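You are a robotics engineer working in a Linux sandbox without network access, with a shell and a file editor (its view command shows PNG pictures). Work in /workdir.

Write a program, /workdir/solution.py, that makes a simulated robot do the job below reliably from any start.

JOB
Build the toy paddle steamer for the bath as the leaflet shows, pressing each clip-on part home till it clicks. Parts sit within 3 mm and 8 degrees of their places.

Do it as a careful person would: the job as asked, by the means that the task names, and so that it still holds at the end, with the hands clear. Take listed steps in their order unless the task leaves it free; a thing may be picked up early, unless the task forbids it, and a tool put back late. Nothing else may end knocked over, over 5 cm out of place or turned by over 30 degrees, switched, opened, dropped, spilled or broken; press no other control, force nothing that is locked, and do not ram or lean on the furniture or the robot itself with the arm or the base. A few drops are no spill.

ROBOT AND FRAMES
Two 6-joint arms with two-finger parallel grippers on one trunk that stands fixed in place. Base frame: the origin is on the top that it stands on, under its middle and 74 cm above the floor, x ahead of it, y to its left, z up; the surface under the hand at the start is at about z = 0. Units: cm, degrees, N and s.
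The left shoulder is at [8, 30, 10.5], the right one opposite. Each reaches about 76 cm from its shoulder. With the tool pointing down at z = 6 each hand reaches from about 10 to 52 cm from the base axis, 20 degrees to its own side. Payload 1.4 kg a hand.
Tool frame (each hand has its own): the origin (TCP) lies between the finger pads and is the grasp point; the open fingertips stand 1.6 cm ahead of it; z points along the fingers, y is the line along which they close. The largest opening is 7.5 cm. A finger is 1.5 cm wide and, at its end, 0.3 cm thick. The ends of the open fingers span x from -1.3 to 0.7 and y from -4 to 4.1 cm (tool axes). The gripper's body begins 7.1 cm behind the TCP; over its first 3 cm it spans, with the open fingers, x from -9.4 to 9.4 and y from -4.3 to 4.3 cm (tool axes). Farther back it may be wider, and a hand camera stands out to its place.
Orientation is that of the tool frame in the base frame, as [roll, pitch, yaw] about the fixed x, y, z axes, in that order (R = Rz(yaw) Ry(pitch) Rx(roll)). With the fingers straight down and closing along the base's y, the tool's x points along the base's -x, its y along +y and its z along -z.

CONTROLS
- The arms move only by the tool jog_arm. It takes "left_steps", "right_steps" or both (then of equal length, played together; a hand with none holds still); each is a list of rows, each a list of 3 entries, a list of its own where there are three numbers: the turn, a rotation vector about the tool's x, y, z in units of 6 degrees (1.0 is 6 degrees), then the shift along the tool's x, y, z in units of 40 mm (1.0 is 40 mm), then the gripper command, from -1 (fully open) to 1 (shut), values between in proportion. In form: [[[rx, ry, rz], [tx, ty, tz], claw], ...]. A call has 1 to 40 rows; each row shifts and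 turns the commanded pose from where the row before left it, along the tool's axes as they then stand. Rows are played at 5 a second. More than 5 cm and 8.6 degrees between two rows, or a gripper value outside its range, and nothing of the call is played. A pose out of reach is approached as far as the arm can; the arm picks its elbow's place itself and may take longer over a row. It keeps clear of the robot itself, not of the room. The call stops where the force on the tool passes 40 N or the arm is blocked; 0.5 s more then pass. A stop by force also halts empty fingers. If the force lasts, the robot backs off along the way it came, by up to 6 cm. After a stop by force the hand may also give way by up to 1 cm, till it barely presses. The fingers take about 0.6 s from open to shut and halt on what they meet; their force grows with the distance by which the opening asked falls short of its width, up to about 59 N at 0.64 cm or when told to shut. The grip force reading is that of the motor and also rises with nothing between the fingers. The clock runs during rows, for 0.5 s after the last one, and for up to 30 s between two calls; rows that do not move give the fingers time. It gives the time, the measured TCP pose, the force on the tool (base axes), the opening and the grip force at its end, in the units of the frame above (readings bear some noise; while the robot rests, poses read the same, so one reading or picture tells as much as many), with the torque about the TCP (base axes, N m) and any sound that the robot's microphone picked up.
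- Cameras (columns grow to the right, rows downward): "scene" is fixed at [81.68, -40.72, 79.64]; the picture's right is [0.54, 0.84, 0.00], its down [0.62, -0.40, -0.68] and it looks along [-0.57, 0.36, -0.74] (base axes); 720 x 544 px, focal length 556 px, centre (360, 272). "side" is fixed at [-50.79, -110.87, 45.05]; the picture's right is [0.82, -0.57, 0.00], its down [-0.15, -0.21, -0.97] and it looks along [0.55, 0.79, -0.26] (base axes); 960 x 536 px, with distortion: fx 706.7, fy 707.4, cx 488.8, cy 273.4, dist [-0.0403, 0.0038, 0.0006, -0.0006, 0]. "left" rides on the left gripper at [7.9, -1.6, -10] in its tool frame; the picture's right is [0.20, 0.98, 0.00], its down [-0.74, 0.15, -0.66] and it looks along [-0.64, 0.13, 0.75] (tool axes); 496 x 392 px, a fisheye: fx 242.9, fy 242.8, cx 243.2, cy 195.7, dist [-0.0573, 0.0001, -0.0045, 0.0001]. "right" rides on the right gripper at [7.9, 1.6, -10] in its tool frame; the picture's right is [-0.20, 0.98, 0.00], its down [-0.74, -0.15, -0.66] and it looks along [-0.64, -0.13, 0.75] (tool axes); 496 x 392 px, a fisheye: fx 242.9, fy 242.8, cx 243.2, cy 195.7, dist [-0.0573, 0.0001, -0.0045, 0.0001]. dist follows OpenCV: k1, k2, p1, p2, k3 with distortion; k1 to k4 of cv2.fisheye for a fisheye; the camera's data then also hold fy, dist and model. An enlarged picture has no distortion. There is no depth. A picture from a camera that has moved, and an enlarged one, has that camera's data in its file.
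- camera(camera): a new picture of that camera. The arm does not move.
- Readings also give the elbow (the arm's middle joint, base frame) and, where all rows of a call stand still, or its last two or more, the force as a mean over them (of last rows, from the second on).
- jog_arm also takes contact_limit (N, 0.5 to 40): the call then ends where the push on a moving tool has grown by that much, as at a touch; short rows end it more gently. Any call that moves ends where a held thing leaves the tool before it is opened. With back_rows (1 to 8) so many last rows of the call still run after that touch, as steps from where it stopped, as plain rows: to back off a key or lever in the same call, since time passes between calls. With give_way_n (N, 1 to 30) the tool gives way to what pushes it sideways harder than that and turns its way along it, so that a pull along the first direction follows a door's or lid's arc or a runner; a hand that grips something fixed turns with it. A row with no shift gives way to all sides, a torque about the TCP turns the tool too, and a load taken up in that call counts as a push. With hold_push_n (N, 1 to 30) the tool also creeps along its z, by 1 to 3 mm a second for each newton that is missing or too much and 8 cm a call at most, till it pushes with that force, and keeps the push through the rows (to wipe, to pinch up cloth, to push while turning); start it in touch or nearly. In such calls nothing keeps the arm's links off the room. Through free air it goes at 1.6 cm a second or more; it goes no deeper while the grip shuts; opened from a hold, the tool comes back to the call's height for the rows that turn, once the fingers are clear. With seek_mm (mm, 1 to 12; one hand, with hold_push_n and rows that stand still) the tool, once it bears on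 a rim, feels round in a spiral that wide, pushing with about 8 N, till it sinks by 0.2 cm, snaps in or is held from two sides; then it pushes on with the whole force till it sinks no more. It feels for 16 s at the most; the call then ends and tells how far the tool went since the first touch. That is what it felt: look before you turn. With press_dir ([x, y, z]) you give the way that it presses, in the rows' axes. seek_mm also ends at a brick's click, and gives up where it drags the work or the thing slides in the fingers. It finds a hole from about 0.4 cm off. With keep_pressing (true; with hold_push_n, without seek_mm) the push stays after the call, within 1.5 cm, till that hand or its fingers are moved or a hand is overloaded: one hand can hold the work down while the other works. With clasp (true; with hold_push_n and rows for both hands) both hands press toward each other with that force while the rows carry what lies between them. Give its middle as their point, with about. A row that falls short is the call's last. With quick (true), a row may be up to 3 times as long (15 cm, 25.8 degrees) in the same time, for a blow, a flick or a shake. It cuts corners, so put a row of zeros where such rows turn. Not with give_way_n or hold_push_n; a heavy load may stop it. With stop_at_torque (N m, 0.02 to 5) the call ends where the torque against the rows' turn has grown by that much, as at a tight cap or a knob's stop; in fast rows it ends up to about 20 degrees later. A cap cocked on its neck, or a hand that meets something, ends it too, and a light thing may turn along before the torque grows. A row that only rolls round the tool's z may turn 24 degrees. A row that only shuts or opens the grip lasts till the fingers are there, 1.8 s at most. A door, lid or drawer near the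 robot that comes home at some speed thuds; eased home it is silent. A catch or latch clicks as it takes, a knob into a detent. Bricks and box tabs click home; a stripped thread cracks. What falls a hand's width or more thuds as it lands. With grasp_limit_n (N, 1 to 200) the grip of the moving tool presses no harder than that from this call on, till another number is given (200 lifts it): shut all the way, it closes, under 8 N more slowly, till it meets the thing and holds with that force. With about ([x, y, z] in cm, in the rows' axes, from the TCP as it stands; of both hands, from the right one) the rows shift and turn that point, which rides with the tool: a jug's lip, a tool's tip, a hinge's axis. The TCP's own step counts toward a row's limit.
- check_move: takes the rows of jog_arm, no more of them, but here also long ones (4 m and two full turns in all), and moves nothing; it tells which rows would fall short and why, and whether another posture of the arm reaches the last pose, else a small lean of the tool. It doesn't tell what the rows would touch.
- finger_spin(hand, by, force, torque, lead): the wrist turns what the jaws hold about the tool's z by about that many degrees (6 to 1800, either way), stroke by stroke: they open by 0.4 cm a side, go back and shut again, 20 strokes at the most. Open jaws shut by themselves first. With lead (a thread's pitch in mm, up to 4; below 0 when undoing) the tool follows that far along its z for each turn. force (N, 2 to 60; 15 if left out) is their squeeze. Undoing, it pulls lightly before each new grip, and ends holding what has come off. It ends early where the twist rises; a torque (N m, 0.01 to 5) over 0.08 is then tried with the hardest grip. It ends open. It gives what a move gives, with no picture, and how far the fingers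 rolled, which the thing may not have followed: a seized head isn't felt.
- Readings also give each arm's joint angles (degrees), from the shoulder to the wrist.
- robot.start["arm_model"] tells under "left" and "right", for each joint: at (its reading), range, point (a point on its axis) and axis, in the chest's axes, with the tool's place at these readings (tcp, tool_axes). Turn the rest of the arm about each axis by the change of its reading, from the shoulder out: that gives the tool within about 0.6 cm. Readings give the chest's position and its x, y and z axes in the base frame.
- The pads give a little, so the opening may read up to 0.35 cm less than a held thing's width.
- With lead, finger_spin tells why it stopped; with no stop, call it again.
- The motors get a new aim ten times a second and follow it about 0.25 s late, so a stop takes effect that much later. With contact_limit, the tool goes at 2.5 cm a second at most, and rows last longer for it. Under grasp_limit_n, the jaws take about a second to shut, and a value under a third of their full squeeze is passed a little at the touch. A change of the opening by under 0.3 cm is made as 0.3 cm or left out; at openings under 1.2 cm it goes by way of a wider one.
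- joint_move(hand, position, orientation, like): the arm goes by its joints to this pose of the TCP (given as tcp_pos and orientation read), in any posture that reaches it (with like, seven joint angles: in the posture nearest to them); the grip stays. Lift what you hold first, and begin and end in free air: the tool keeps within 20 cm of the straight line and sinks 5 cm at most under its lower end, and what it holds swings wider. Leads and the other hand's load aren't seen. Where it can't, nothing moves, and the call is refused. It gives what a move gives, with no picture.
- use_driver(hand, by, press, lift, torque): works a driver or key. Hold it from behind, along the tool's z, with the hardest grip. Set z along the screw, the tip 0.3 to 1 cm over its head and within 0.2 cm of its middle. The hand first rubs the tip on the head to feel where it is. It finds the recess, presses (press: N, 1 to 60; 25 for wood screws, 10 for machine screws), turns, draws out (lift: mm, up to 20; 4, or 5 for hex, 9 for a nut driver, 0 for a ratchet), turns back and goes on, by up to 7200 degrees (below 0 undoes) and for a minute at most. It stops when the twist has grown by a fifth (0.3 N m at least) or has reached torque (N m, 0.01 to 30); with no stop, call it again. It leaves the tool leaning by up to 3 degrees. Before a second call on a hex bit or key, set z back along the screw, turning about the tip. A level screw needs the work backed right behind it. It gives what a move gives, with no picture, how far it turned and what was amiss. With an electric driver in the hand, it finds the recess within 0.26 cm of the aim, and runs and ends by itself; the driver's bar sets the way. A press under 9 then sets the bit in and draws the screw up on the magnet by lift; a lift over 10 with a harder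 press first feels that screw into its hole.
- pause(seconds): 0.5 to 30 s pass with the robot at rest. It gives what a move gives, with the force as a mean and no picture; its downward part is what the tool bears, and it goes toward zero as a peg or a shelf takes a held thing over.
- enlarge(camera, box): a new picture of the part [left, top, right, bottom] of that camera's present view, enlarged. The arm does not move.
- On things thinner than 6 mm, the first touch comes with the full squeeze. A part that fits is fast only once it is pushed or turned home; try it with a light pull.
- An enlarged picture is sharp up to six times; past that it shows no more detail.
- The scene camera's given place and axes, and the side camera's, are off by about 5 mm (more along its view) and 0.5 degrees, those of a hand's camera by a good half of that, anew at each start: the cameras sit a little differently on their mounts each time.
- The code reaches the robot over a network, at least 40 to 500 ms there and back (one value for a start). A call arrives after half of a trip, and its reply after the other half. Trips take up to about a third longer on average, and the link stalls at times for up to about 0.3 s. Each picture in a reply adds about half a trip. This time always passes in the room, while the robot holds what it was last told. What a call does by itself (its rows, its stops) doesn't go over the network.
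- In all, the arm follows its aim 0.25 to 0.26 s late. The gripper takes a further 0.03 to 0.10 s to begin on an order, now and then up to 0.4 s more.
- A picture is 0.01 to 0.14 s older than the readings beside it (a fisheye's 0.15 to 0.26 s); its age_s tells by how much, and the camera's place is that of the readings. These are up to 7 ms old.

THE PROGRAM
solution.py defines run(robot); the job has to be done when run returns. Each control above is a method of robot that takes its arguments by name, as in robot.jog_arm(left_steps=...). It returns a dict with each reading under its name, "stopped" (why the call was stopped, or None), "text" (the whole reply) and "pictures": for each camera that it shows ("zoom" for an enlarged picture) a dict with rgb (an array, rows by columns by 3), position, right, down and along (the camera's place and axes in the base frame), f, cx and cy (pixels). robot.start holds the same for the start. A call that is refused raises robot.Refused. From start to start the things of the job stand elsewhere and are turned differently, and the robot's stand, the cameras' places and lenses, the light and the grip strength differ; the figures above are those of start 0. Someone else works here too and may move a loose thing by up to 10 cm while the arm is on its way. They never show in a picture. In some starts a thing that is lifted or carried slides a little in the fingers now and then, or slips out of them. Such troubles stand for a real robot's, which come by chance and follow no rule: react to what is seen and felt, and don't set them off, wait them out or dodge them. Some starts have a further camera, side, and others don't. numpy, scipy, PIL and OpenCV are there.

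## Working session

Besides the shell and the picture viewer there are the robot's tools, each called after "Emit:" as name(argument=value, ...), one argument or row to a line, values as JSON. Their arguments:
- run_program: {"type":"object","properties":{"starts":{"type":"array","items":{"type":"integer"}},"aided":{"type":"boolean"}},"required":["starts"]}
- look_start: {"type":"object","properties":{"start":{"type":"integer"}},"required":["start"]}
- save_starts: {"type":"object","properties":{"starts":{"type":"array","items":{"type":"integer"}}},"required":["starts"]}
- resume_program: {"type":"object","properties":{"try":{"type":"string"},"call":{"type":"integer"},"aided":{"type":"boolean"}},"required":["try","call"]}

Start 0 reads:
time_s: 0.0
left_tcp_pos: [39.95, 29.64, 12.84]
left_orientation: [-179.5, 0.4, -179.5]
left_wrist_force: [0.2, -0.4, -0.5]
left_wrist_torque: [0.01, -0.05, 0.0]
left_finger_gap: 7.49
left_gripper_force: 0.0
left_joint angles: [0.3, 24.8, 0.0, 73.5, 81.3, 89.5, 0.8]
left_elbow: [19.1, 29.91, 34.51]
right_tcp_pos: [39.99, -29.67, 13.05]
right_orientation: [179.6, 0.5, 179.6]
right_wrist_force: [-0.2, 0.9, -0.2]
right_wrist_torque: [-0.02, 0.02, -0.01]
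right_finger_gap: 7.49
right_gripper_force: 0.1
right_joint angles: [0.3, 24.8, 0.0, 72.9, 81.8, 89.6, 0.7]
right_elbow: [19.09, -29.91, 34.5]
chest position: [0.0, 0.01, 10.52]
chest axes: [[1.0, 0.0, 0.0], [0.0, 1.0, 0.0], [0.0, 0.0, 1.0]]
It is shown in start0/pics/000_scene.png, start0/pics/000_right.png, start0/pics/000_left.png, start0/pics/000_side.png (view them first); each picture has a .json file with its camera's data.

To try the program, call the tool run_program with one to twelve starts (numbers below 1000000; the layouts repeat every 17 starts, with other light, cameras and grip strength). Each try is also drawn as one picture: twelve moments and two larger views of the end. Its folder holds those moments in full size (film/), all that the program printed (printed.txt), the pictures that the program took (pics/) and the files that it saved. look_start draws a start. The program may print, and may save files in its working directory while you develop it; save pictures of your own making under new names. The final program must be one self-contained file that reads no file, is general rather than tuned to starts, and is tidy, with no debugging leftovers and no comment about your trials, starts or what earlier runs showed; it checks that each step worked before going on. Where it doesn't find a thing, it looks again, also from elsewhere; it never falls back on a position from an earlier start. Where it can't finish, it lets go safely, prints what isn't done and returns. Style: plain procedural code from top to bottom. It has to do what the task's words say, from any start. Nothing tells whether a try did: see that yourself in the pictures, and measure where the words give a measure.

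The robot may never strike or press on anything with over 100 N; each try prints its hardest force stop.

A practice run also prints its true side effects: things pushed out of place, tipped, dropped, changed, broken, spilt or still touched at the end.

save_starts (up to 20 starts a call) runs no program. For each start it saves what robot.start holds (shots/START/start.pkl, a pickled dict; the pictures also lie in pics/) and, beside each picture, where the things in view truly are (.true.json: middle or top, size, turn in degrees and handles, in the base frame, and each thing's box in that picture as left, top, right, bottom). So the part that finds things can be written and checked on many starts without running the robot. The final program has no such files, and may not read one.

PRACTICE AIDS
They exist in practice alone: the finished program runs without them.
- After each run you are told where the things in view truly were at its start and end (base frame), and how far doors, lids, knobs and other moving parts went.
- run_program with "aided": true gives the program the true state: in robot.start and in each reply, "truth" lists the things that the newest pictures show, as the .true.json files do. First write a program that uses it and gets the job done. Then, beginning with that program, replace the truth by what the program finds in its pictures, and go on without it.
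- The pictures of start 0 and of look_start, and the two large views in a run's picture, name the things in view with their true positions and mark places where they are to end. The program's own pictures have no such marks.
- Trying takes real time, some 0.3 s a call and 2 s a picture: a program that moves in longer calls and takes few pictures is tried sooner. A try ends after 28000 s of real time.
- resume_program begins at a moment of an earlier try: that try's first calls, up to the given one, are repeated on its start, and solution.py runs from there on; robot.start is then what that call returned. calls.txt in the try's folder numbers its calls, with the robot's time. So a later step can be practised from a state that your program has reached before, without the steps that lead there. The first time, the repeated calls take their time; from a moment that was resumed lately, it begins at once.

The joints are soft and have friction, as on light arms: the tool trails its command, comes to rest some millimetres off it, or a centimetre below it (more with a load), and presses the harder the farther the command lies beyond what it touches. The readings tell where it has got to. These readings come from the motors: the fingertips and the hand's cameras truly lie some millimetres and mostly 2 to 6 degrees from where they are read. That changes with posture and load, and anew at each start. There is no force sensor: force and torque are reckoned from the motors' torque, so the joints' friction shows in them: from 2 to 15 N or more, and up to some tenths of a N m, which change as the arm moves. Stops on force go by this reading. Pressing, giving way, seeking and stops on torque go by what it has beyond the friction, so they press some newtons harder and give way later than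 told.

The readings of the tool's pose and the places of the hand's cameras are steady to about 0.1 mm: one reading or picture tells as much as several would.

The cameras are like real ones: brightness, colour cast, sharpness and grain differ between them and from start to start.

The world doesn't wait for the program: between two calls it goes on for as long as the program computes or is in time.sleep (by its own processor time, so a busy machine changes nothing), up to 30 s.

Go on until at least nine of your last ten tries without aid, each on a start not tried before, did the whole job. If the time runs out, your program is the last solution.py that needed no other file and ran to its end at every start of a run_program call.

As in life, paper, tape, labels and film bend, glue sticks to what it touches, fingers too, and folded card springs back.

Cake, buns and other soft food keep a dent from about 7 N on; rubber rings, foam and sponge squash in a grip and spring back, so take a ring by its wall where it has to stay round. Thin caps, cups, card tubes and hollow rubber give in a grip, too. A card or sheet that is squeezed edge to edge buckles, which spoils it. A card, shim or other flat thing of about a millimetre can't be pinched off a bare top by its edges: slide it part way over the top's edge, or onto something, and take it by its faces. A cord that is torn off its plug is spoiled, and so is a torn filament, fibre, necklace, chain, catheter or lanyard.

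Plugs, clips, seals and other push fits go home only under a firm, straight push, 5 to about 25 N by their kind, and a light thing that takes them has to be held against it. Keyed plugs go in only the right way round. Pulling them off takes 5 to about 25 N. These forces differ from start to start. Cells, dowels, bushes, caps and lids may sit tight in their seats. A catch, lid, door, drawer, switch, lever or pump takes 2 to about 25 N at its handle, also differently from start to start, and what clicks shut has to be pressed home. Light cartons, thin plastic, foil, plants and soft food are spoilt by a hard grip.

```bash
cd /workdir; ls -laR . | head -50; cat start0/pics/*.json; nproc; free -g; python3 -c "import cv2, scipy, numpy; print(cv2.__version__, scipy.__version__, numpy.__version__)"
```

```text
.:
total 16
drwxr-xr-x  4 agent agent 4096 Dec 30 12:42 .
drwxr-xr-x 22 root  root  4096 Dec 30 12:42 ..
drwxr-xr-x  2 agent agent 4096 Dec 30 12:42 pics
drwxr-xr-x  3 agent agent 4096 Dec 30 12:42 start0

./pics:
total 8
drwxr-xr-x 2 agent agent 4096 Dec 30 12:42 .
drwxr-xr-x 4 agent agent 4096 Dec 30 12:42 ..

./start0:
total 12
drwxr-xr-x 3 agent agent 4096 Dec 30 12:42 .
drwxr-xr-x 4 agent agent 4096 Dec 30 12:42 ..
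drwxr-xr-x 2 agent agent 4096 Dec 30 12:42 pics

./start0/pics:
total 1924
drwxr-xr-x 2 agent agent   4096 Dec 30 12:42 .
drwxr-xr-x 3 agent agent   4096 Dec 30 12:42 ..
-rw-r--r-- 1 agent agent    273 Jan  1  1970 000_left.json
-rw-r--r-- 1 agent agent 290637 Jan  1  1970 000_left.png
-rw-r--r-- 1 agent agent    272 Jan  1  1970 000_right.json
-rw-r--r-- 1 agent agent 271239 Jan  1  1970 000_right.png
-rw-r--r-- 1 agent agent    195 Jan  1  1970 000_scene.json
-rw-r--r-- 1 agent agent 627785 Jan  1  1970 000_scene.png
-rw-r--r-- 1 agent agent    274 Jan  1  1970 000_side.json
-rw-r--r-- 1 agent agent 746718 Jan  1  1970 000_side.png
{"position": [32.11, 28.03, 22.88], "right": [-0.2114, 0.9774, -0.0096], "down": [0.7316, 0.1647, 0.6615], "along": [0.6482, 0.1328, -0.7499], "f": 242.9, "cx": 243.2, "cy": 195.7, "fy": 242.8, "dist": [-0.0573, 0.0001, -0.0045, 0.0001], "model": "fisheye", "age_s": 0.237}{"position": [32.07, -28.18, 23.02], "right": [0.2098, 0.9777, 0.0087], "down": [0.7316, -0.1628, 0.662], "along": [0.6486, -0.1326, -0.7494], "f": 242.9, "cx": 243.2, "cy": 195.7, "fy": 242.8, "dist": [-0.0573, 0.0001, -0.0045, 0.0001], "model": "fisheye", "age_s": 0.22}{"position": [81.68, -40.72, 79.64], "right": [0.5374, 0.8434, 0.0], "down": [0.6222, -0.3964, -0.6751], "along": [-0.5694, 0.3628, -0.7377], "f": 556.1, "cx": 360.0, "cy": 272.0, "age_s": 0.101}{"position": [-50.79, -110.87, 45.05], "right": [0.8196, -0.573, 0.0], "down": [-0.1499, -0.2144, -0.9652], "along": [0.553, 0.791, -0.2616], "f": 706.7, "cx": 488.8, "cy": 273.4, "fy": 707.4, "dist": [-0.0403, 0.0038, 0.0006, -0.0006, 0], "model": "radial", "age_s": 0.075}2
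               total        used        free      shared  buff/cache   available
Mem:               3           0           3           0           0           3
Swap:              0           0           0
4.12.0 1.16.1 2.3.5
```

View /workdir/start0/pics/000_scene.png

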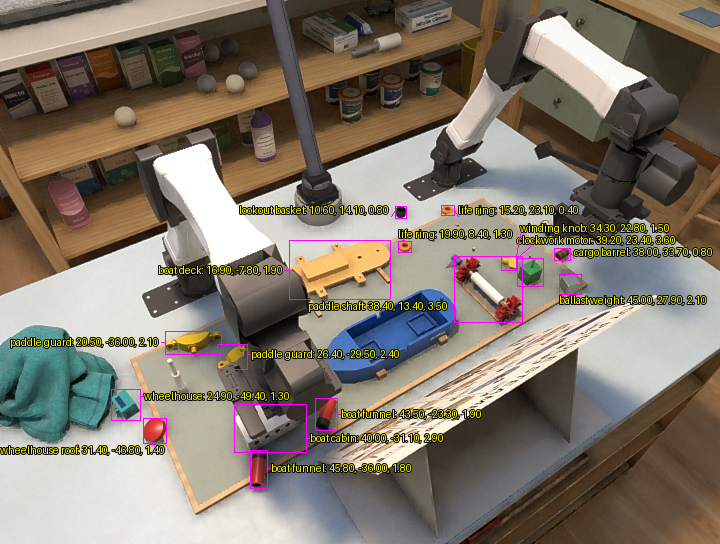

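View /workdir/start0/pics/000_right.png

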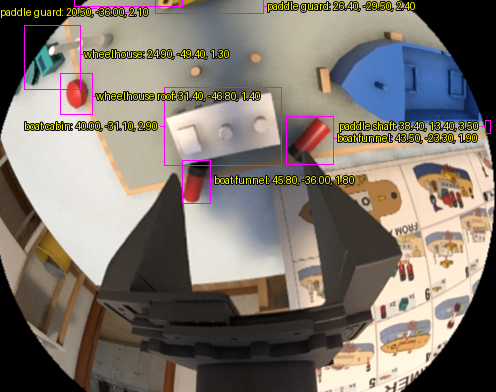

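View /workdir/start0/pics/000_left.png

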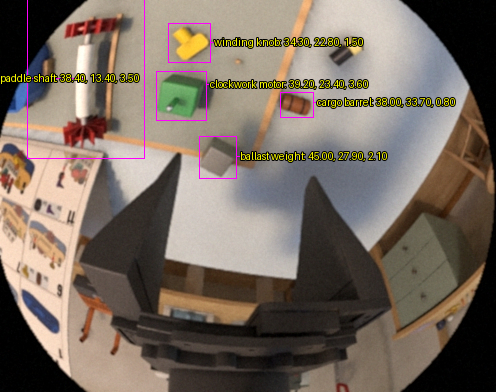

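View /workdir/start0/pics/000_side.png

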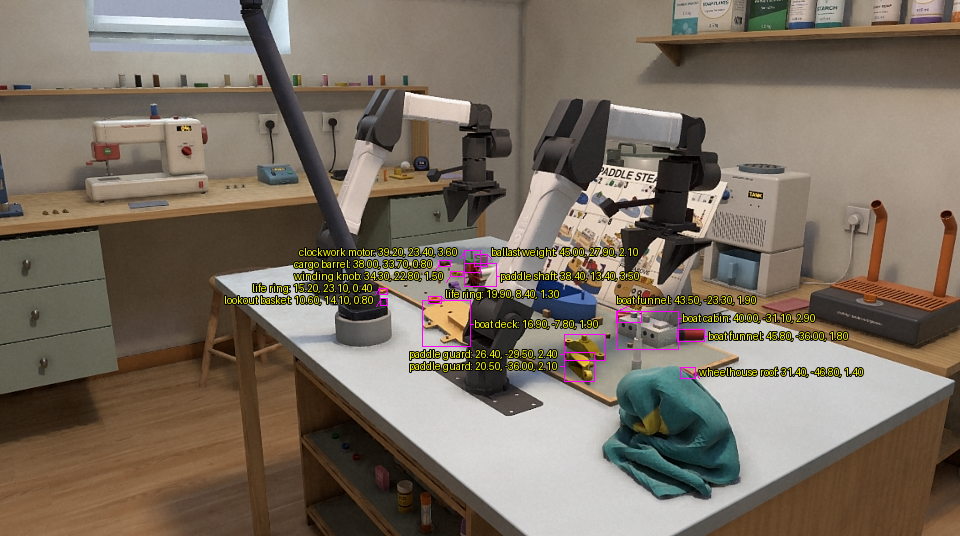

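Emit:
save_starts(
  starts=[0,1,2,3,4,5,6,7,8,9,10,11,12,13,14,15,16],
)

```text
shots/0: start.pkl, pics/000_scene.true.json, pics/000_right.true.json, pics/000_left.true.json, pics/000_side.true.json
shots/1: start.pkl, pics/000_scene.true.json, pics/000_right.true.json, pics/000_left.true.json, pics/000_side.true.json
shots/2: start.pkl, pics/000_scene.true.json, pics/000_right.true.json, pics/000_left.true.json, pics/000_side.true.json
shots/3: start.pkl, pics/000_scene.true.json, pics/000_right.true.json, pics/000_left.true.json, pics/000_side.true.json
shots/4: start.pkl, pics/000_scene.true.json, pics/000_right.true.json, pics/000_left.true.json, pics/000_side.true.json
shots/5: start.pkl, pics/000_scene.true.json, pics/000_right.true.json, pics/000_left.true.json, pics/000_side.true.json
shots/6: start.pkl, pics/000_scene.true.json, pics/000_right.true.json, pics/000_left.true.json, pics/000_side.true.json
shots/7: start.pkl, pics/000_scene.true.json, pics/000_right.true.json, pics/000_left.true.json, pics/000_side.true.json
shots/8: start.pkl, pics/000_scene.true.json, pics/000_right.true.json, pics/000_left.true.json, pics/000_side.true.json
shots/9: start.pkl, pics/000_scene.true.json, pics/000_right.true.json, pics/000_left.true.json, pics/000_side.true.json
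shots/10: start.pkl, pics/000_scene.true.json, pics/000_right.true.json, pics/000_left.true.json, pics/000_side.true.json
shots/11: start.pkl, pics/000_scene.true.json, pics/000_right.true.json, pics/000_left.true.json, pics/000_side.true.json
shots/12: start.pkl, pics/000_scene.true.json, pics/000_right.true.json, pics/000_left.true.json, pics/000_side.true.json
shots/13: start.pkl, pics/000_scene.true.json, pics/000_right.true.json, pics/000_left.true.json, pics/000_side.true.json
shots/14: start.pkl, pics/000_scene.true.json, pics/000_right.true.json, pics/000_left.true.json, pics/000_side.true.json
shots/15: start.pkl, pics/000_scene.true.json, pics/000_right.true.json, pics/000_left.true.json, pics/000_side.true.json
shots/16: start.pkl, pics/000_scene.true.json, pics/000_right.true.json, pics/000_left.true.json, pics/000_side.true.json
```

```bash
cd /workdir; ls -R shots | head -40
```

```text
shots:
0
1
10
11
12
13
14
15
16
2
3
4
5
6
7
8
9

shots/0:
pics
start.pkl

shots/0/pics:
000_left.json
000_left.png
000_left.true.json
000_right.json
000_right.png
000_right.true.json
000_scene.json
000_scene.png
000_scene.true.json
000_side.json
000_side.png
000_side.true.json

shots/1:
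pics
start.pkl
```

```bash
cd /workdir; cat shots/0/pics/000_scene.true.json; echo; cat shots/0/pics/000_right.true.json; echo; python3 -c "
import pickle
d=pickle.load(open('shots/0/start.pkl','rb'))
for k,v in d.items():
    if k=='pictures':
        for kk,vv in v.items(): print(kk,{a:(b if a!='rgb' else b.shape) for a,b in vv.items()})
    else: print(k,':',v)
"; which gcc g++ cc clang; pip list 2>/dev/null
```

```text
{"time_s": 0.0, "things": [{"name": "ballast weight", "centre": [45.0, 27.9, 2.1], "size": [2.6, 2.6, 2.4], "yaw": 72.0, "tilt": 0, "foot_top_z": [0.9, 3.3], "box": [559, 274, 581, 294]}, {"name": "clockwork motor", "centre": [39.2, 23.4, 3.6], "size": [3.2, 2.8, 5.4], "yaw": 88.0, "tilt": 0, "foot_top_z": [0.9, 6.3], "box": [517, 258, 543, 286]}, {"name": "paddle shaft", "centre": [38.4, 13.4, 3.5], "size": [5.2, 12.4, 5.2], "yaw": -90.0, "tilt": 3, "foot_top_z": [0.8, 6.2], "box": [454, 256, 522, 322]}, {"name": "boat deck", "centre": [16.9, -7.8, 1.9], "size": [25.4, 13.2, 1.6], "yaw": -97.0, "tilt": 8, "foot_top_z": [-0.2, 3.9], "box": [289, 240, 390, 299]}, {"name": "life ring", "centre": [15.2, 23.1, 0.4], "size": [2.6, 2.6, 0.8], "yaw": 155.0, "tilt": 0, "foot_top_z": [0.0, 0.8], "box": [441, 205, 454, 215]}, {"name": "life ring", "centre": [19.9, 8.4, 1.3], "size": [2.6, 2.6, 0.8], "yaw": 30.0, "tilt": 0, "foot_top_z": [0.9, 1.7], "box": [398, 241, 411, 252]}, {"name": "cargo barrel", "centre": [38.0, 33.7, 0.8], "size": [1.7, 1.7, 2.6], "yaw": 1.0, "tilt": 90, "foot_top_z": [-0.2, 1.9], "box": [554, 248, 570, 260]}, {"name": "lookout basket", "centre": [10.6, 14.1, 0.8], "size": [2.3, 2.3, 1.5], "yaw": -42.0, "tilt": 0, "foot_top_z": [0.0, 1.5], "box": [395, 206, 406, 218]}, {"name": "winding knob", "centre": [34.3, 22.8, 1.5], "size": [2.8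, 1.2, 2.8], "yaw": 138.0, "tilt": 101, "foot_top_z": [0.6, 2.3], "box": [501, 256, 516, 270]}, {"name": "boat cabin", "centre": [40.0, -31.1, 2.9], "size": [9.3, 4.9, 4.0], "yaw": -90.0, "tilt": 0, "foot_top_z": [0.9, 4.9], "box": [234, 404, 306, 452]}, {"name": "paddle guard", "centre": [26.4, -29.5, 2.4], "size": [9.3, 2.3, 3.0], "yaw": -90.0, "tilt": 0, "foot_top_z": [0.9, 3.9], "box": [217, 344, 247, 369]}, {"name": "boat funnel", "centre": [43.5, -23.3, 1.9], "size": [2.1, 2.1, 4.6], "yaw": 44.0, "tilt": 89, "foot_top_z": [0.4, 3.3], "box": [315, 398, 337, 430]}, {"name": "paddle guard", "centre": [20.5, -36.0, 2.1], "size": [9.3, 2.3, 3.0], "yaw": 71.0, "tilt": 90, "foot_top_z": [0.9, 3.2], "box": [165, 331, 221, 354]}, {"name": "boat funnel", "centre": [45.8, -36.0, 1.8], "size": [2.1, 2.1, 4.6], "yaw": -117.0, "tilt": 88, "foot_top_z": [0.4, 3.3], "box": [250, 450, 267, 488]}, {"name": "wheelhouse", "centre": [24.9, -49.4, 1.3], "size": [2.6, 3.4, 3.0], "yaw": 92.0, "tilt": 90, "foot_top_z": [0.0, 2.6], "box": [111, 389, 140, 420]}, {"name": "wheelhouse roof", "centre": [31.4, -46.8, 1.4], "size": [3.6, 3.6, 1.5], "yaw": -131.0, "tilt": 23, "foot_top_z": [-0.3, 3.1], "box": [143, 418, 166, 443]}]}
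{"time_s": 0.0, "things": [{"name": "ballast weight", "centre": [45.0, 27.9, 2.1], "size": [2.6, 2.6, 2.4], "yaw": 72.0, "tilt": 0, "foot_top_z": [0.9, 3.3]}, {"name": "clockwork motor", "centre": [39.2, 23.4, 3.6], "size": [3.2, 2.8, 5.4], "yaw": 88.0, "tilt": 0, "foot_top_z": [0.9, 6.3]}, {"name": "paddle shaft", "centre": [38.4, 13.4, 3.5], "size": [5.2, 12.4, 5.2], "yaw": -90.0, "tilt": 3, "foot_top_z": [0.8, 6.2], "box": [485, 120, 490, 133]}, {"name": "boat deck", "centre": [16.9, -7.8, 1.9], "size": [25.4, 13.2, 1.6], "yaw": -97.0, "tilt": 8, "foot_top_z": [-0.2, 3.9]}, {"name": "life ring", "centre": [15.2, 23.1, 0.4], "size": [2.6, 2.6, 0.8], "yaw": 155.0, "tilt": 0, "foot_top_z": [0.0, 0.8]}, {"name": "life ring", "centre": [19.9, 8.4, 1.3], "size": [2.6, 2.6, 0.8], "yaw": 30.0, "tilt": 0, "foot_top_z": [0.9, 1.7]}, {"name": "cargo barrel", "centre": [38.0, 33.7, 0.8], "size": [1.7, 1.7, 2.6], "yaw": 1.0, "tilt": 90, "foot_top_z": [-0.2, 1.9]}, {"name": "lookout basket", "centre": [10.6, 14.1, 0.8], "size": [2.3, 2.3, 1.5], "yaw": -42.0, "tilt": 0, "foot_top_z": [0.0, 1.5]}, {"name": "winding knob", "centre": [34.3, 22.8, 1.5], "size": [2.8, 1.2, 2.8], "yaw": 138.0, "tilt": 101, "foot_top_z": [0.6, 2.3]}, {"name": "boat cabin", "centre": [40.0, -31.1, 2.9], "size": [9.3, 4.9, 4.0], "yaw": -90.0, "tilt": 0, "foot_top_z": [0.9, 4.9], "box": [164, 87, 281, 165]}, {"name": "paddle guard", "centre": [26.4, -29.5, 2.4], "size": [9.3, 2.3, 3.0], "yaw": -90.0, "tilt": 0, "foot_top_z": [0.9, 3.9], "box": [155, -28, 263, 13]}, {"name": "boat funnel", "centre": [43.5, -23.3, 1.9], "size": [2.1, 2.1, 4.6], "yaw": 44.0, "tilt": 89, "foot_top_z": [0.4, 3.3], "box": [286, 116, 333, 164]}, {"name": "paddle guard", "centre": [20.5, -36.0, 2.1], "size": [9.3, 2.3, 3.0], "yaw": 71.0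, "tilt": 90, "foot_top_z": [0.9, 3.2], "box": [74, -51, 182, 6]}, {"name": "boat funnel", "centre": [45.8, -36.0, 1.8], "size": [2.1, 2.1, 4.6], "yaw": -117.0, "tilt": 88, "foot_top_z": [0.4, 3.3], "box": [182, 160, 210, 203]}, {"name": "wheelhouse", "centre": [24.9, -49.4, 1.3], "size": [2.6, 3.4, 3.0], "yaw": 92.0, "tilt": 90, "foot_top_z": [0.0, 2.6], "box": [24, 25, 80, 89]}, {"name": "wheelhouse roof", "centre": [31.4, -46.8, 1.4], "size": [3.6, 3.6, 1.5], "yaw": -131.0, "tilt": 23, "foot_top_z": [-0.3, 3.1], "box": [60, 73, 92, 114]}]}
stopped : None
text : time_s: 0.0
left_tcp_pos: [39.95, 29.64, 12.84]
left_orientation: [-179.5, 0.4, -179.5]
left_wrist_force: [0.2, -0.4, -0.5]
left_wrist_torque: [0.01, -0.05, 0.0]
left_finger_gap: 7.49
left_gripper_force: 0.0
left_joint angles: [0.3, 24.8, 0.0, 73.5, 81.3, 89.5, 0.8]
left_elbow: [19.1, 29.91, 34.51]
right_tcp_pos: [39.99, -29.67, 13.05]
right_orientation: [179.6, 0.5, 179.6]
right_wrist_force: [-0.2, 0.9, -0.2]
right_wrist_torque: [-0.02, 0.02, -0.01]
right_finger_gap: 7.49
right_gripper_force: 0.1
right_joint angles: [0.3, 24.8, 0.0, 72.9, 81.8, 89.6, 0.7]
right_elbow: [19.09, -29.91, 34.5]
chest position: [0.0, 0.01, 10.52]
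chest axes: [[1.0, 0.0, 0.0], [0.0, 1.0, 0.0], [0.0, 0.0, 1.0]]
time_s : 0.0
left_tcp_pos : [39.95, 29.64, 12.84]
left_orientation : [-179.5, 0.4, -179.5]
left_wrist_force : [0.2, -0.4, -0.5]
left_wrist_torque : [0.01, -0.05, 0.0]
left_finger_gap : 7.49
left_gripper_force : 0.0
left_joint angles : [0.3, 24.8, 0.0, 73.5, 81.3, 89.5, 0.8]
left_elbow : [19.1, 29.91, 34.51]
right_tcp_pos : [39.99, -29.67, 13.05]
right_orientation : [179.6, 0.5, 179.6]
right_wrist_force : [-0.2, 0.9, -0.2]
right_wrist_torque : [-0.02, 0.02, -0.01]
right_finger_gap : 7.49
right_gripper_force : 0.1
right_joint angles : [0.3, 24.8, 0.0, 72.9, 81.8, 89.6, 0.7]
right_elbow : [19.09, -29.91, 34.5]
chest position : [0.0, 0.01, 10.52]
chest axes : [[1.0, 0.0, 0.0], [0.0, 1.0, 0.0], [0.0, 0.0, 1.0]]
scene {'position': array([ 81.68, -40.72,  79.64]), 'right': array([0.5374, 0.8434, 0.    ]), 'down': array([ 0.6222, -0.3964, -0.6751]), 'along': array([-0.5694,  0.3628, -0.7377]), 'f': 556.1, 'cx': 360.0, 'cy': 272.0, 'age_s': 0.101, 'rgb': (544, 720, 3)}
right {'position': array([ 32.07, -28.18,  23.02]), 'right': array([0.2098, 0.9777, 0.0087]), 'down': array([ 0.7316, -0.1628,  0.662 ]), 'along': array([ 0.6486, -0.1326, -0.7494]), 'f': 242.9, 'cx': 243.2, 'cy': 195.7, 'fy': 242.8, 'dist': array([-0.0573,  0.0001, -0.0045,  0.0001]), 'model': 'fisheye', 'age_s': 0.22, 'rgb': (392, 496, 3)}
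left {'position': array([32.11, 28.03, 22.88]), 'right': array([-0.2114,  0.9774, -0.0096]), 'down': array([0.7316, 0.1647, 0.6615]), 'along': array([ 0.6482,  0.1328, -0.7499]), 'f': 242.9, 'cx': 243.2, 'cy': 195.7, 'fy': 242.8, 'dist': array([-0.0573,  0.0001, -0.0045,  0.0001]), 'model': 'fisheye', 'age_s': 0.237, 'rgb': (392, 496, 3)}
side {'position': array([ -50.79, -110.87,   45.05]), 'right': array([ 0.8196, -0.573 ,  0.    ]), 'down': array([-0.1499, -0.2144, -0.9652]), 'along': array([ 0.553 ,  0.791 , -0.2616]), 'f': 706.7, 'cx': 488.8, 'cy': 273.4, 'fy': 707.4, 'dist': array([-0.0403,  0.0038,  0.0006, -0.0006,  0.    ]), 'model': 'radial', 'age_s': 0.075, 'rgb': (536, 960, 3)}
arm_model : {'left': {'at': [0.26, 24.78, 0.01, 73.47, 81.3, 89.52, 0.79], 'range': [[-148.0, 173.0], [-88.0, 118.0], [0.0, 0.0], [2.0, 175.0], [-88.0, 88.0], [2.0, 178.0], [-118.0, 118.0]], 'point': [[6.0, 30.0, -4.09], [8.0, 29.99, 0.0], [8.0, 29.99, 0.0], [19.06, 29.94, 23.97], [44.17, 29.82, 26.4], [48.18, 29.81, 19.03], [44.26, 29.8, 15.47]], 'axis': [[0.0, 0.0, -1.0], [0.0046, 1.0, 0.0], [0.0, 0.0, 0.0], [0.0046, 1.0, 0.0], [0.0046, 1.0, 0.0], [1.0, -0.0046, 0.0079], [-0.0079, 0.0083, 0.9999]], 'slides': [False, False, False, False, False, False, False], 'tcp': [39.96, 29.65, 2.34], 'tool_axes': [[-0.9999, -0.0091, -0.0078], [-0.0091, 0.9999, -0.0084], [0.0079, -0.0083, -0.9999]]}, 'right': {'at': [0.27, 24.85, 0.0, 72.87, 81.8, 89.63, 0.65], 'range': [[-148.0, 173.0], [-88.0, 118.0], [0.0, 0.0], [2.0, 175.0], [-88.0, 88.0], [2.0, 178.0], [-118.0, 118.0]], 'point': [[6.0, -30.0, -4.09], [8.0, -29.99, 0.0], [8.0, -29.99, 0.0], [19.09, -29.94, 23.96], [44.18, -29.82, 26.62], [48.19, -29.8, 19.25], [44.27, -29.8, 15.69]], 'axis': [[0.0, 0.0, 1.0], [-0.0047, 1.0, 0.0], [0.0, 0.0, 0.0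], [-0.0047, 1.0, 0.0], [-0.0047, 1.0, 0.0], [-1.0, -0.0047, -0.0085], [0.0085, 0.0064, -0.9999]], 'slides': [False, False, False, False, False, False, False], 'tcp': [39.98, -29.69, 2.55], 'tool_axes': [[-0.9999, 0.0067, -0.0084], [0.0067, 1.0, 0.0065], [0.0085, 0.0064, -0.9999]]}}which: no gcc in (/usr/local/sbin:/usr/local/bin:/usr/sbin:/usr/bin:/sbin:/bin)
which: no g++ in (/usr/local/sbin:/usr/local/bin:/usr/sbin:/usr/bin:/sbin:/bin)
which: no cc in (/usr/local/sbin:/usr/local/bin:/usr/sbin:/usr/bin:/sbin:/bin)
which: no clang in (/usr/local/sbin:/usr/local/bin:/usr/sbin:/usr/bin:/sbin:/bin)
```

```bash
cd /workdir; mkdir -p v; python3 -c "
from PIL import Image
for g,ids in enumerate([(1,2,3,4),(5,6,7,8),(9,10,11,12),(13,14,15,16)]):
    W=Image.new('RGB',(1440,1088))
    for i,s in enumerate(ids):
        W.paste(Image.open(f'shots/{s}/pics/000_scene.png'),((i%2)*720,(i//2)*544))
    W.save(f'v/m{g}.jpg',quality=90)
"
```

```text
(no output)
```

View /workdir/v/m0.jpg

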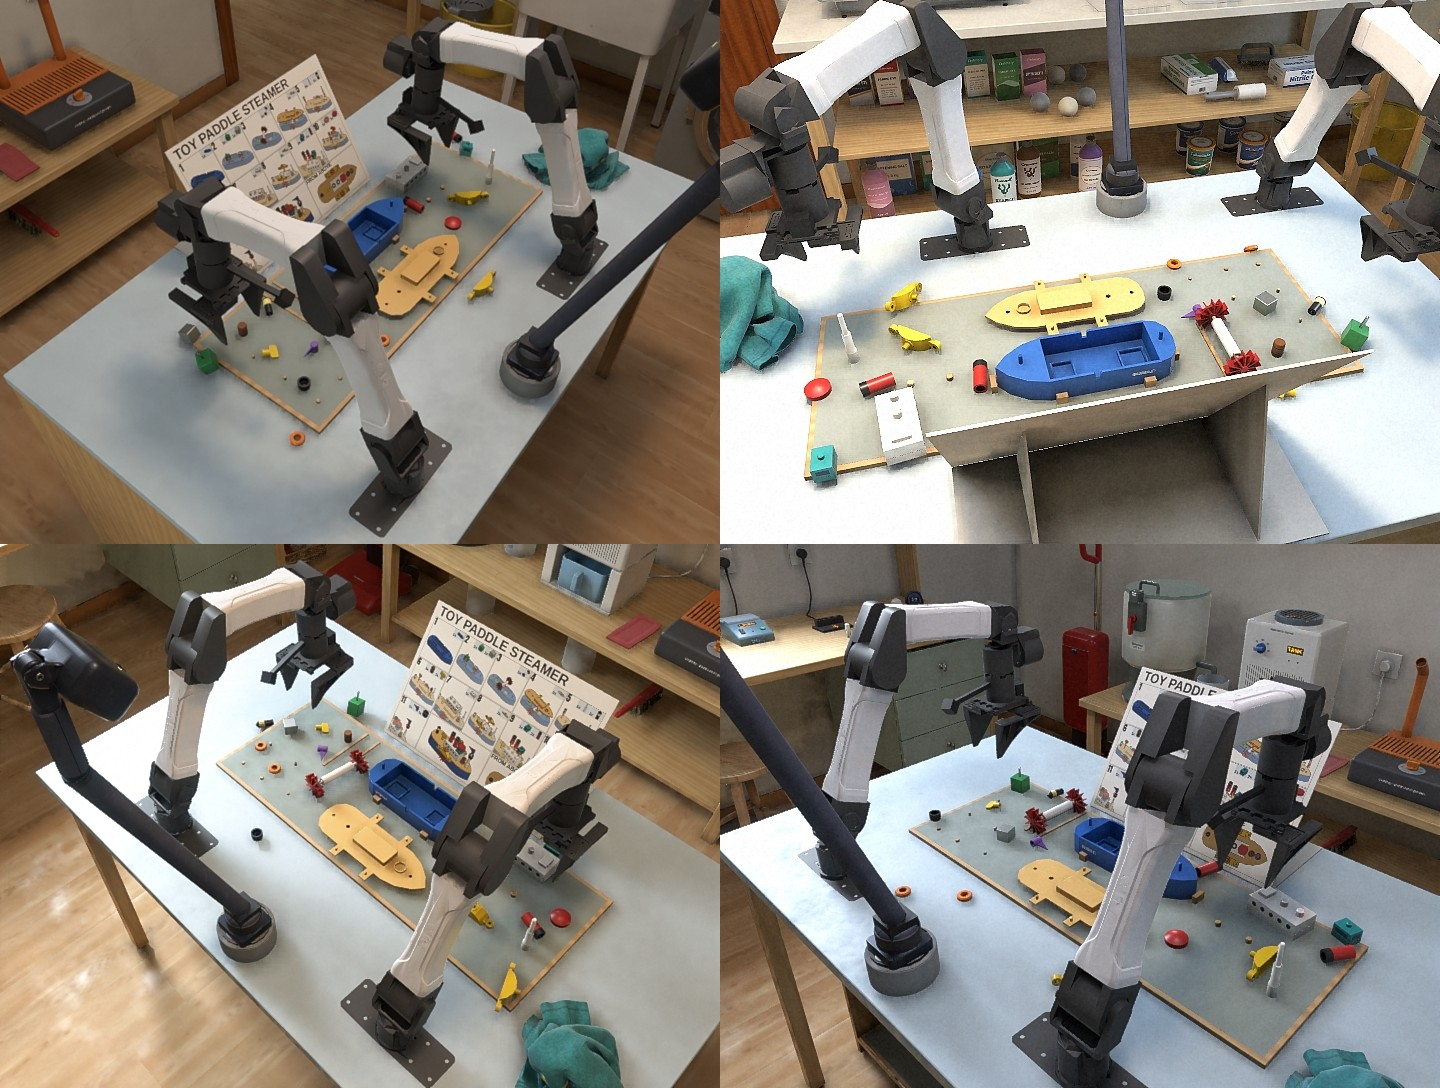

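```bash
cd /workdir; python3 - <<'E'
import json,pickle
for s in range(17):
    d=pickle.load(open(f'shots/{s}/start.pkl','rb'))
    print('==',s,{k:(v['position'].tolist(),v['f'],v['rgb'].shape[:2]) for k,v in d['pictures'].items() if k in('scene','side')},d['left_tcp_pos'],d['right_tcp_pos'],d['chest position'])
names={}
for s in range(17):
    seen=set()
    for c in('scene','side','left','right'):
        try:t=json.load(open(f'shots/{s}/pics/000_{c}.true.json'))
        except: continue
        for o in t['things']:
            k=(o['name'],tuple(o.get('centre',[])))
            if k in seen: continue
            seen.add(k)
            names.setdefault(o['name'],[]).append((s,o.get('centre'),o.get('yaw'),o.get('tilt'),o.get('size')))
for n,l in names.items():
    print(n,len(l),set(tuple(x[4]) for x in l))
    print('   ',' | '.join(f"{x[0]}:{x[1][0]:.0f},{x[1][1]:.0f},{x[1][2]:.1f} y{x[2]:.0f} t{x[3]}" for x in l))
E
```

```text
== 0 {'scene': ([81.68, -40.72, 79.64], 556.1, (544, 720)), 'side': ([-50.79, -110.87, 45.05], 706.7, (536, 960))} [39.95, 29.64, 12.84] [39.99, -29.67, 13.05] [0.0, 0.01, 10.52]
== 1 {'scene': ([-23.57, 80.48, 109.43], 747.3, (544, 720)), 'side': ([-39.02, -78.13, 52.41], 706.7, (536, 960))} [39.96, 29.65, 13.02] [39.98, -29.64, 13.04] [0.01, 0.01, 10.49]
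== 2 {'scene': ([103.88, -32.83, 70.92], 641.0, (544, 720)), 'side': ([-25.95, -168.34, 71.55], 706.7, (536, 960))} [39.89, 29.65, 13.12] [19.6, -52.01, 13.06] [-0.0, 0.0, 10.5]
== 3 {'scene': ([-32.45, -60.88, 114.44], 747.3, (544, 720)), 'side': ([-32.84, 64.74, 44.71], 706.7, (536, 960))} [39.99, 29.67, 13.03] [39.95, -29.69, 13.08] [0.0, -0.01, 10.49]
== 4 {'scene': ([-32.88, -66.71, 67.94], 651.2, (544, 720)), 'side': ([22.34, 87.29, 34.27], 706.7, (536, 960))} [39.96, 29.58, 13.44] [39.95, -29.63, 13.07] [0.0, -0.01, 10.5]
== 5 {'scene': ([-29.7, -49.63, 81.46], 747.3, (544, 720)), 'side': ([-59.39, 98.03, 61.32], 706.7, (536, 960))} [39.98, 29.66, 11.1] [39.95, -29.62, 13.05] [0.01, 0.0, 10.51]
== 6 {'scene': ([94.33, -31.43, 78.2], 557.7, (544, 720)), 'side': ([-88.64, 112.91, 89.01], 706.7, (536, 960))} [39.9, 29.66, 11.34] [24.47, -48.71, 13.04] [0.01, 0.02, 10.52]
== 7 {'scene': ([-11.56, 65.85, 85.08], 646.8, (544, 720)), 'side': ([-63.82, 95.64, 56.02], 706.7, (536, 960))} [39.99, 29.66, 13.05] [39.99, -29.72, 13.05] [0.01, 0.02, 10.5]
== 8 {'scene': ([137.94, -9.49, 89.11], 747.3, (544, 720)), 'side': ([-67.61, 84.87, 39.99], 706.7, (536, 960))} [39.99, 29.62, 13.02] [39.98, -29.62, 13.04] [0.01, -0.0, 10.5]
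== 9 {'scene': ([94.1, -44.9, 71.99], 585.2, (544, 720)), 'side': ([-19.55, -119.97, 56.13], 706.7, (536, 960))} [39.98, 29.58, 12.99] [39.97, -29.6, 13.06] [-0.0, 0.01, 10.52]
== 10 {'scene': ([-36.2, 83.35, 86.46], 747.3, (544, 720)), 'side': ([60.78, -102.65, 40.2], 612.0, (536, 960))} [39.94, 29.69, 13.31] [19.29, -52.16, 13.05] [-0.0, 0.02, 10.52]
== 11 {'scene': ([-32.42, 75.37, 106.0], 747.3, (544, 720)), 'side': ([-8.0, -131.93, 42.95], 706.7, (536, 960))} [39.95, 29.66, 11.98] [40.0, -29.71, 13.05] [0.01, -0.01, 10.51]
== 12 {'scene': ([-10.75, 68.12, 122.54], 747.3, (544, 720)), 'side': ([-39.92, 64.7, 40.58], 706.7, (536, 960))} [39.97, 29.59, 11.55] [39.71, -29.7, 13.11] [-0.0, -0.0, 10.5]
== 13 {'scene': ([121.76, -46.69, 95.41], 747.3, (544, 720)), 'side': ([-27.55, -92.94, 41.81], 706.7, (536, 960))} [39.81, 29.63, 13.09] [39.92, -29.7, 13.08] [-0.01, -0.0, 10.51]
== 14 {'scene': ([-36.49, 72.72, 106.53], 747.3, (544, 720)), 'side': ([20.65, 89.99, 34.62], 706.7, (536, 960))} [39.91, 29.63, 13.06] [25.19, -48.02, 13.07] [0.0, -0.0, 10.5]
== 15 {'scene': ([-27.82, 110.03, 142.87], 747.3, (544, 720)), 'side': ([13.73, 96.21, 34.15], 706.7, (536, 960))} [39.98, 29.6, 12.01] [39.96, -29.64, 13.07] [0.01, -0.0, 10.5]
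== 16 {'scene': ([-25.45, 82.17, 105.48], 747.3, (544, 720)), 'side': ([29.82, 84.5, 51.54], 619.3, (536, 960))} [39.98, 29.62, 13.02] [39.94, -29.71, 13.09] [0.0, 0.02, 10.51]
ballast weight 17 {(2.6, 2.6, 2.4)}
    0:45,28,2.1 y72 t0 | 1:53,31,1.6 y6 t21 | 2:36,13,2.1 y-67 t0 | 3:39,33,2.1 y57 t0 | 4:32,16,2.1 y106 t0 | 5:50,45,1.3 y90 t90 | 6:53,29,1.6 y93 t22 | 7:54,38,1.3 y-56 t90 | 8:44,25,2.1 y60 t0 | 9:44,26,2.1 y-36 t0 | 10:44,15,2.1 y-4 t0 | 11:40,35,1.3 y-114 t90 | 12:38,43,1.7 y-149 t20 | 13:48,10,2.1 y-95 t0 | 14:52,34,1.6 y84 t22 | 15:43,27,2.1 y99 t0 | 16:47,31,2.1 y-149 t0
clockwork motor 17 {(3.2, 2.8, 5.4)}
    0:39,23,3.6 y88 t0 | 1:46,34,3.2 y-34 t21 | 2:46,24,3.2 y-37 t18 | 3:54,28,3.1 y14 t18 | 4:47,29,3.6 y102 t0 | 5:36,38,3.6 y-28 t0 | 6:35,34,3.2 y-136 t15 | 7:47,26,3.6 y-90 t0 | 8:54,25,2.7 y-103 t0 | 9:47,19,3.6 y0 t0 | 10:50,12,3.6 y95 t0 | 11:48,34,3.0 y149 t27 | 12:53,30,3.2 y139 t16 | 13:41,21,3.6 y84 t0 | 14:45,24,3.6 y-43 t0 | 15:46,32,3.6 y171 t0 | 16:34,24,3.6 y46 t0
paddle shaft 17 {(5.2, 12.4, 5.2)}
    0:38,13,3.5 y-90 t3 | 1:36,12,3.5 y64 t4 | 2:43,3,3.5 y-90 t3 | 3:36,15,3.5 y-98 t0 | 4:43,13,3.5 y-90 t3 | 5:43,23,3.5 y-90 t3 | 6:43,13,3.5 y-90 t3 | 7:43,18,3.5 y-90 t3 | 8:43,13,3.5 y-90 t3 | 9:43,13,3.5 y-90 t3 | 10:43,3,3.5 y-90 t3 | 11:43,13,3.5 y-90 t3 | 12:43,23,3.5 y-90 t3 | 13:39,5,3.5 y-12 t8 | 14:43,13,3.5 y-90 t3 | 15:43,18,3.5 y-90 t3 | 16:43,13,3.5 y-90 t3
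boat deck 17 {(25.4, 13.2, 1.6)}
    0:17,-8,1.9 y-97 t8 | 1:29,-8,2.5 y-90 t0 | 2:29,-18,2.5 y-90 t0 | 3:29,-2,2.5 y-90 t0 | 4:29,-8,2.5 y-90 t0 | 5:21,2,1.6 y-169 t4 | 6:22,-9,1.9 y53 t6 | 7:29,-2,2.5 y-90 t0 | 8:22,-4,1.7 y148 t0 | 9:26,-2,2.5 y104 t10 | 10:27,-12,2.5 y83 t0 | 11:24,-8,2.0 y178 t4 | 12:23,8,2.1 y-6 t6 | 13:22,-17,1.7 y179 t0 | 14:22,3,1.9 y32 t6 | 15:22,-4,1.9 y175 t5 | 16:29,-8,2.5 y-90 t0
life ring 33 {(2.6, 2.6, 0.8)}
    0:15,23,0.4 y155 t0 | 0:20,8,1.3 y30 t0 | 1:24,10,1.3 y78 t0 | 1:24,35,0.4 y81 t0 | 2:21,18,1.1 y-104 t53 | 2:22,3,1.3 y-160 t0 | 3:31,34,1.3 y-64 t0 | 3:29,26,1.3 y-120 t0 | 4:16,8,0.4 y96 t0 | 4:10,16,0.4 y135 t0 | 5:30,20,1.3 y-135 t0 | 5:32,46,0.4 y63 t0 | 6:4,10,0.4 y-27 t0 | 6:21,35,0.4 y-154 t0 | 7:29,27,1.3 y-35 t0 | 7:29,42,0.4 y-105 t0 | 8:21,6,1.1 y143 t54 | 8:28,35,0.4 y142 t0 | 9:22,19,1.3 y-152 t0 | 9:12,15,0.4 y138 t0 | 10:20,4,0.4 y92 t0 | 10:13,6,0.4 y142 t0 | 11:25,8,1.3 y-24 t0 | 11:30,32,1.1 y147 t45 | 12:20,29,0.4 y-150 t0 | 13:14,12,0.4 y-175 t0 | 13:26,16,1.3 y-178 t0 | 14:20,11,0.4 y106 t0 | 14:25,26,1.3 y-62 t0 | 15:15,42,0.4 y15 t0 | 15:31,15,1.3 y43 t0 | 16:21,32,1.0 y-136 t41 | 16:22,25,1.3 y-179 t0
cargo barrel 17 {(1.7, 1.7, 2.6)}
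    0:38,34,0.8 y1 t90 | 1:46,25,2.2 y-96 t0 | 2:46,11,2.2 y-62 t0 | 3:46,22,2.2 y139 t0 | 4:52,17,1.3 y-107 t0 | 5:50,34,2.2 y-108 t0 | 6:47,27,2.2 y165 t0 | 7:37,30,2.2 y142 t0 | 8:40,23,2.2 y-176 t0 | 9:37,27,2.2 y-66 t0 | 10:43,19,2.2 y82 t0 | 11:51,25,2.2 y-157 t0 | 12:34,41,2.2 y167 t0 | 13:36,20,2.2 y179 t0 | 14:37,27,2.2 y125 t0 | 15:47,39,0.8 y18 t90 | 16:52,33,1.3 y136 t0
lookout basket 17 {(2.3, 2.3, 1.5)}
    0:11,14,0.8 y-42 t0 | 1:29,27,1.7 y14 t0 | 2:30,-1,1.7 y-46 t0 | 3:15,16,0.8 y-97 t0 | 4:27,31,1.7 y3 t0 | 5:20,18,0.8 y86 t0 | 6:31,12,1.7 y66 t0 | 7:14,16,0.8 y-161 t0 | 8:20,31,0.8 y180 t0 | 9:28,24,1.7 y-173 t0 | 10:20,10,1.1 y89 t90 | 11:9,4,0.8 y166 t0 | 12:14,20,0.8 y7 t0 | 13:26,26,0.8 y-100 t0 | 14:17,36,0.8 y-127 t0 | 15:18,18,0.8 y17 t0 | 16:13,19,0.8 y-13 t0
winding knob 17 {(2.8, 1.2, 2.8)}
    0:34,23,1.5 y138 t101 | 1:39,25,1.5 y-37 t101 | 2:52,9,0.8 y-38 t78 | 3:44,28,1.5 y51 t101 | 4:38,26,1.5 y-157 t101 | 5:43,39,1.5 y175 t101 | 6:41,30,1.5 y-33 t101 | 7:38,35,1.5 y-87 t101 | 8:50,34,0.6 y-30 t101 | 9:36,32,1.5 y74 t101 | 10:38,21,1.5 y176 t101 | 11:39,29,1.5 y-169 t101 | 12:45,32,1.5 y-117 t101 | 13:46,23,0.9 y97 t91 | 14:42,33,1.0 y178 t125 | 15:41,36,1.5 y153 t101 | 16:43,25,1.5 y-6 t101
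boat cabin 17 {(9.3, 4.9, 4.0)}
    0:40,-31,2.9 y-90 t0 | 1:47,-30,2.9 y-90 t0 | 2:47,-44,2.9 y7 t0 | 3:47,-25,2.9 y-90 t0 | 4:48,-33,2.9 y79 t0 | 5:40,-24,2.9 y-46 t0 | 6:47,-30,2.9 y-90 t0 | 7:47,-25,2.9 y-90 t0 | 8:37,-40,2.9 y89 t0 | 9:47,-30,2.9 y-90 t0 | 10:47,-41,2.9 y-121 t0 | 11:40,-42,2.9 y-69 t0 | 12:50,-22,2.9 y-2 t0 | 13:47,-40,2.9 y-90 t0 | 14:47,-30,2.9 y-90 t0 | 15:47,-26,2.9 y-58 t0 | 16:47,-30,2.9 y-90 t0
paddle guard 34 {(9.3, 2.3, 3.0)}
    0:26,-30,2.4 y-90 t0 | 0:20,-36,2.1 y71 t90 | 1:32,-32,2.1 y-136 t90 | 1:16,-13,1.2 y-92 t90 | 2:32,-42,2.1 y51 t90 | 2:21,-42,2.1 y146 t81 | 3:31,-24,2.4 y-90 t0 | 3:24,-39,2.1 y22 t90 | 4:36,-36,2.1 y179 t90 | 4:17,-19,1.2 y140 t90 | 5:30,-12,2.1 y-173 t90 | 5:15,-14,1.2 y-172 t90 | 6:37,-29,2.1 y-165 t90 | 6:26,-40,2.1 y97 t90 | 7:31,-24,2.4 y-90 t0 | 7:16,-5,1.2 y85 t90 | 8:31,-30,2.4 y-90 t0 | 8:22,-24,2.1 y-66 t90 | 9:33,-33,2.1 y66 t90 | 9:21,-35,1.9 y67 t73 | 10:34,-41,2.1 y124 t90 | 10:17,-40,1.2 y109 t90 | 11:31,-30,2.4 y-90 t0 | 11:23,-38,2.1 y-45 t90 | 12:31,-20,2.4 y-90 t0 | 12:20,-19,1.8 y43 t82 | 13:31,-40,2.4 y-90 t0 | 13:30,-56,2.1 y11 t90 | 14:31,-30,2.4 y-90 t0 | 14:24,-40,2.1 y-52 t90 | 15:31,-24,2.4 y-90 t0 | 15:23,-27,2.1 y12 t90 | 16:35,-48,1.8 y-93 t89 | 16:15,-20,1.2 y-31 t90
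boat funnel 34 {(2.1, 2.1, 4.6)}
    0:44,-23,1.9 y44 t89 | 0:46,-36,1.8 y-117 t88 | 1:41,-23,1.9 y90 t89 | 1:48,-50,1.0 y79 t89 | 2:41,-33,1.9 y82 t89 | 2:39,-47,1.9 y19 t89 | 3:39,-22,3.2 y-90 t0 | 3:36,-34,1.9 y70 t89 | 4:50,-18,1.9 y164 t89 | 4:45,-44,1.9 y-33 t89 | 5:41,-15,1.9 y23 t89 | 5:34,-39,1.0 y-101 t89 | 6:40,-24,1.9 y-28 t89 | 6:42,-50,1.0 y131 t89 | 7:42,-25,1.9 y-80 t89 | 7:41,-34,1.9 y22 t89 | 8:39,-27,3.2 y-90 t0 | 8:36,-32,1.9 y-4 t89 | 9:43,-26,1.9 y-5 t89 | 9:32,-22,1.9 y-72 t89 | 10:50,-27,1.9 y166 t89 | 10:34,-58,1.0 y-84 t89 | 11:51,-12,1.8 y90 t90 | 11:30,-17,1.9 y126 t89 | 12:39,-14,1.9 y134 t89 | 12:36,-20,1.9 y131 t89 | 13:42,-37,1.9 y26 t89 | 13:36,-46,1.9 y-45 t89 | 14:39,-27,3.2 y-90 t0 | 14:48,-49,1.0 y-107 t89 | 15:52,-14,1.0 y-1 t89 | 15:46,-40,1.9 y92 t89 | 16:50,-20,1.9 y31 t89 | 16:50,-45,1.9 y130 t89
wheelhouse 17 {(2.6, 3.4, 3.0)}
    0:25,-49,1.3 y92 t90 | 1:42,-47,2.1 y29 t20 | 2:51,-53,2.4 y91 t0 | 3:53,-27,1.5 y-176 t0 | 4:51,-43,2.4 y161 t0 | 5:53,-29,1.5 y2 t0 | 6:50,-46,2.4 y134 t0 | 7:37,-40,2.4 y48 t0 | 8:50,-38,2.4 y106 t0 | 9:50,-44,2.4 y64 t0 | 10:45,-57,2.1 y-138 t17 | 11:37,-27,2.4 y-160 t0 | 12:41,-37,2.1 y-173 t23 | 13:36,-37,2.4 y40 t0 | 14:38,-42,2.4 y-12 t0 | 15:42,-43,2.0 y-173 t18 | 16:33,-33,2.4 y2 t0
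wheelhouse roof 17 {(3.6, 3.6, 1.5)}
    0:31,-47,1.4 y-131 t23 | 1:31,-24,1.7 y91 t0 | 2:37,-55,1.7 y143 t0 | 3:41,-36,1.7 y101 t0 | 4:32,-25,1.7 y23 t0 | 5:44,-37,1.5 y76 t26 | 6:38,-36,1.7 y157 t0 | 7:50,-42,1.3 y49 t18 | 8:50,-47,1.4 y178 t23 | 9:42,-43,1.7 y-116 t0 | 10:50,-50,1.7 y-92 t0 | 11:51,-47,1.4 y-13 t22 | 12:48,-29,1.7 y-83 t0 | 13:38,-56,1.7 y-112 t0 | 14:43,-47,1.3 y148 t18 | 15:52,-36,1.5 y-159 t26 | 16:34,-26,1.7 y-95 t0
boat mast 1 {(1.5, 1.5, 9.2)}
    12:32,-30,5.5 y-90 t0
```

```bash
cd /workdir; cat > solution.py <<'E'
from PIL import Image
def run(robot):
    for i,box in enumerate([(390,50,630,290),(430,60,530,140),(490,90,590,170),(540,120,640,200),(410,100,510,180),(470,130,570,210),(390,150,490,230),(440,180,540,260)]):
        r=robot.enlarge(camera="scene",box=list(box))
        z=r['pictures']['zoom']
        print({k:(v if k!='rgb' else v.shape) for k,v in z.items()})
    print(r['text'])
    print(robot.start.keys())
E
```

```text
(no output)
```

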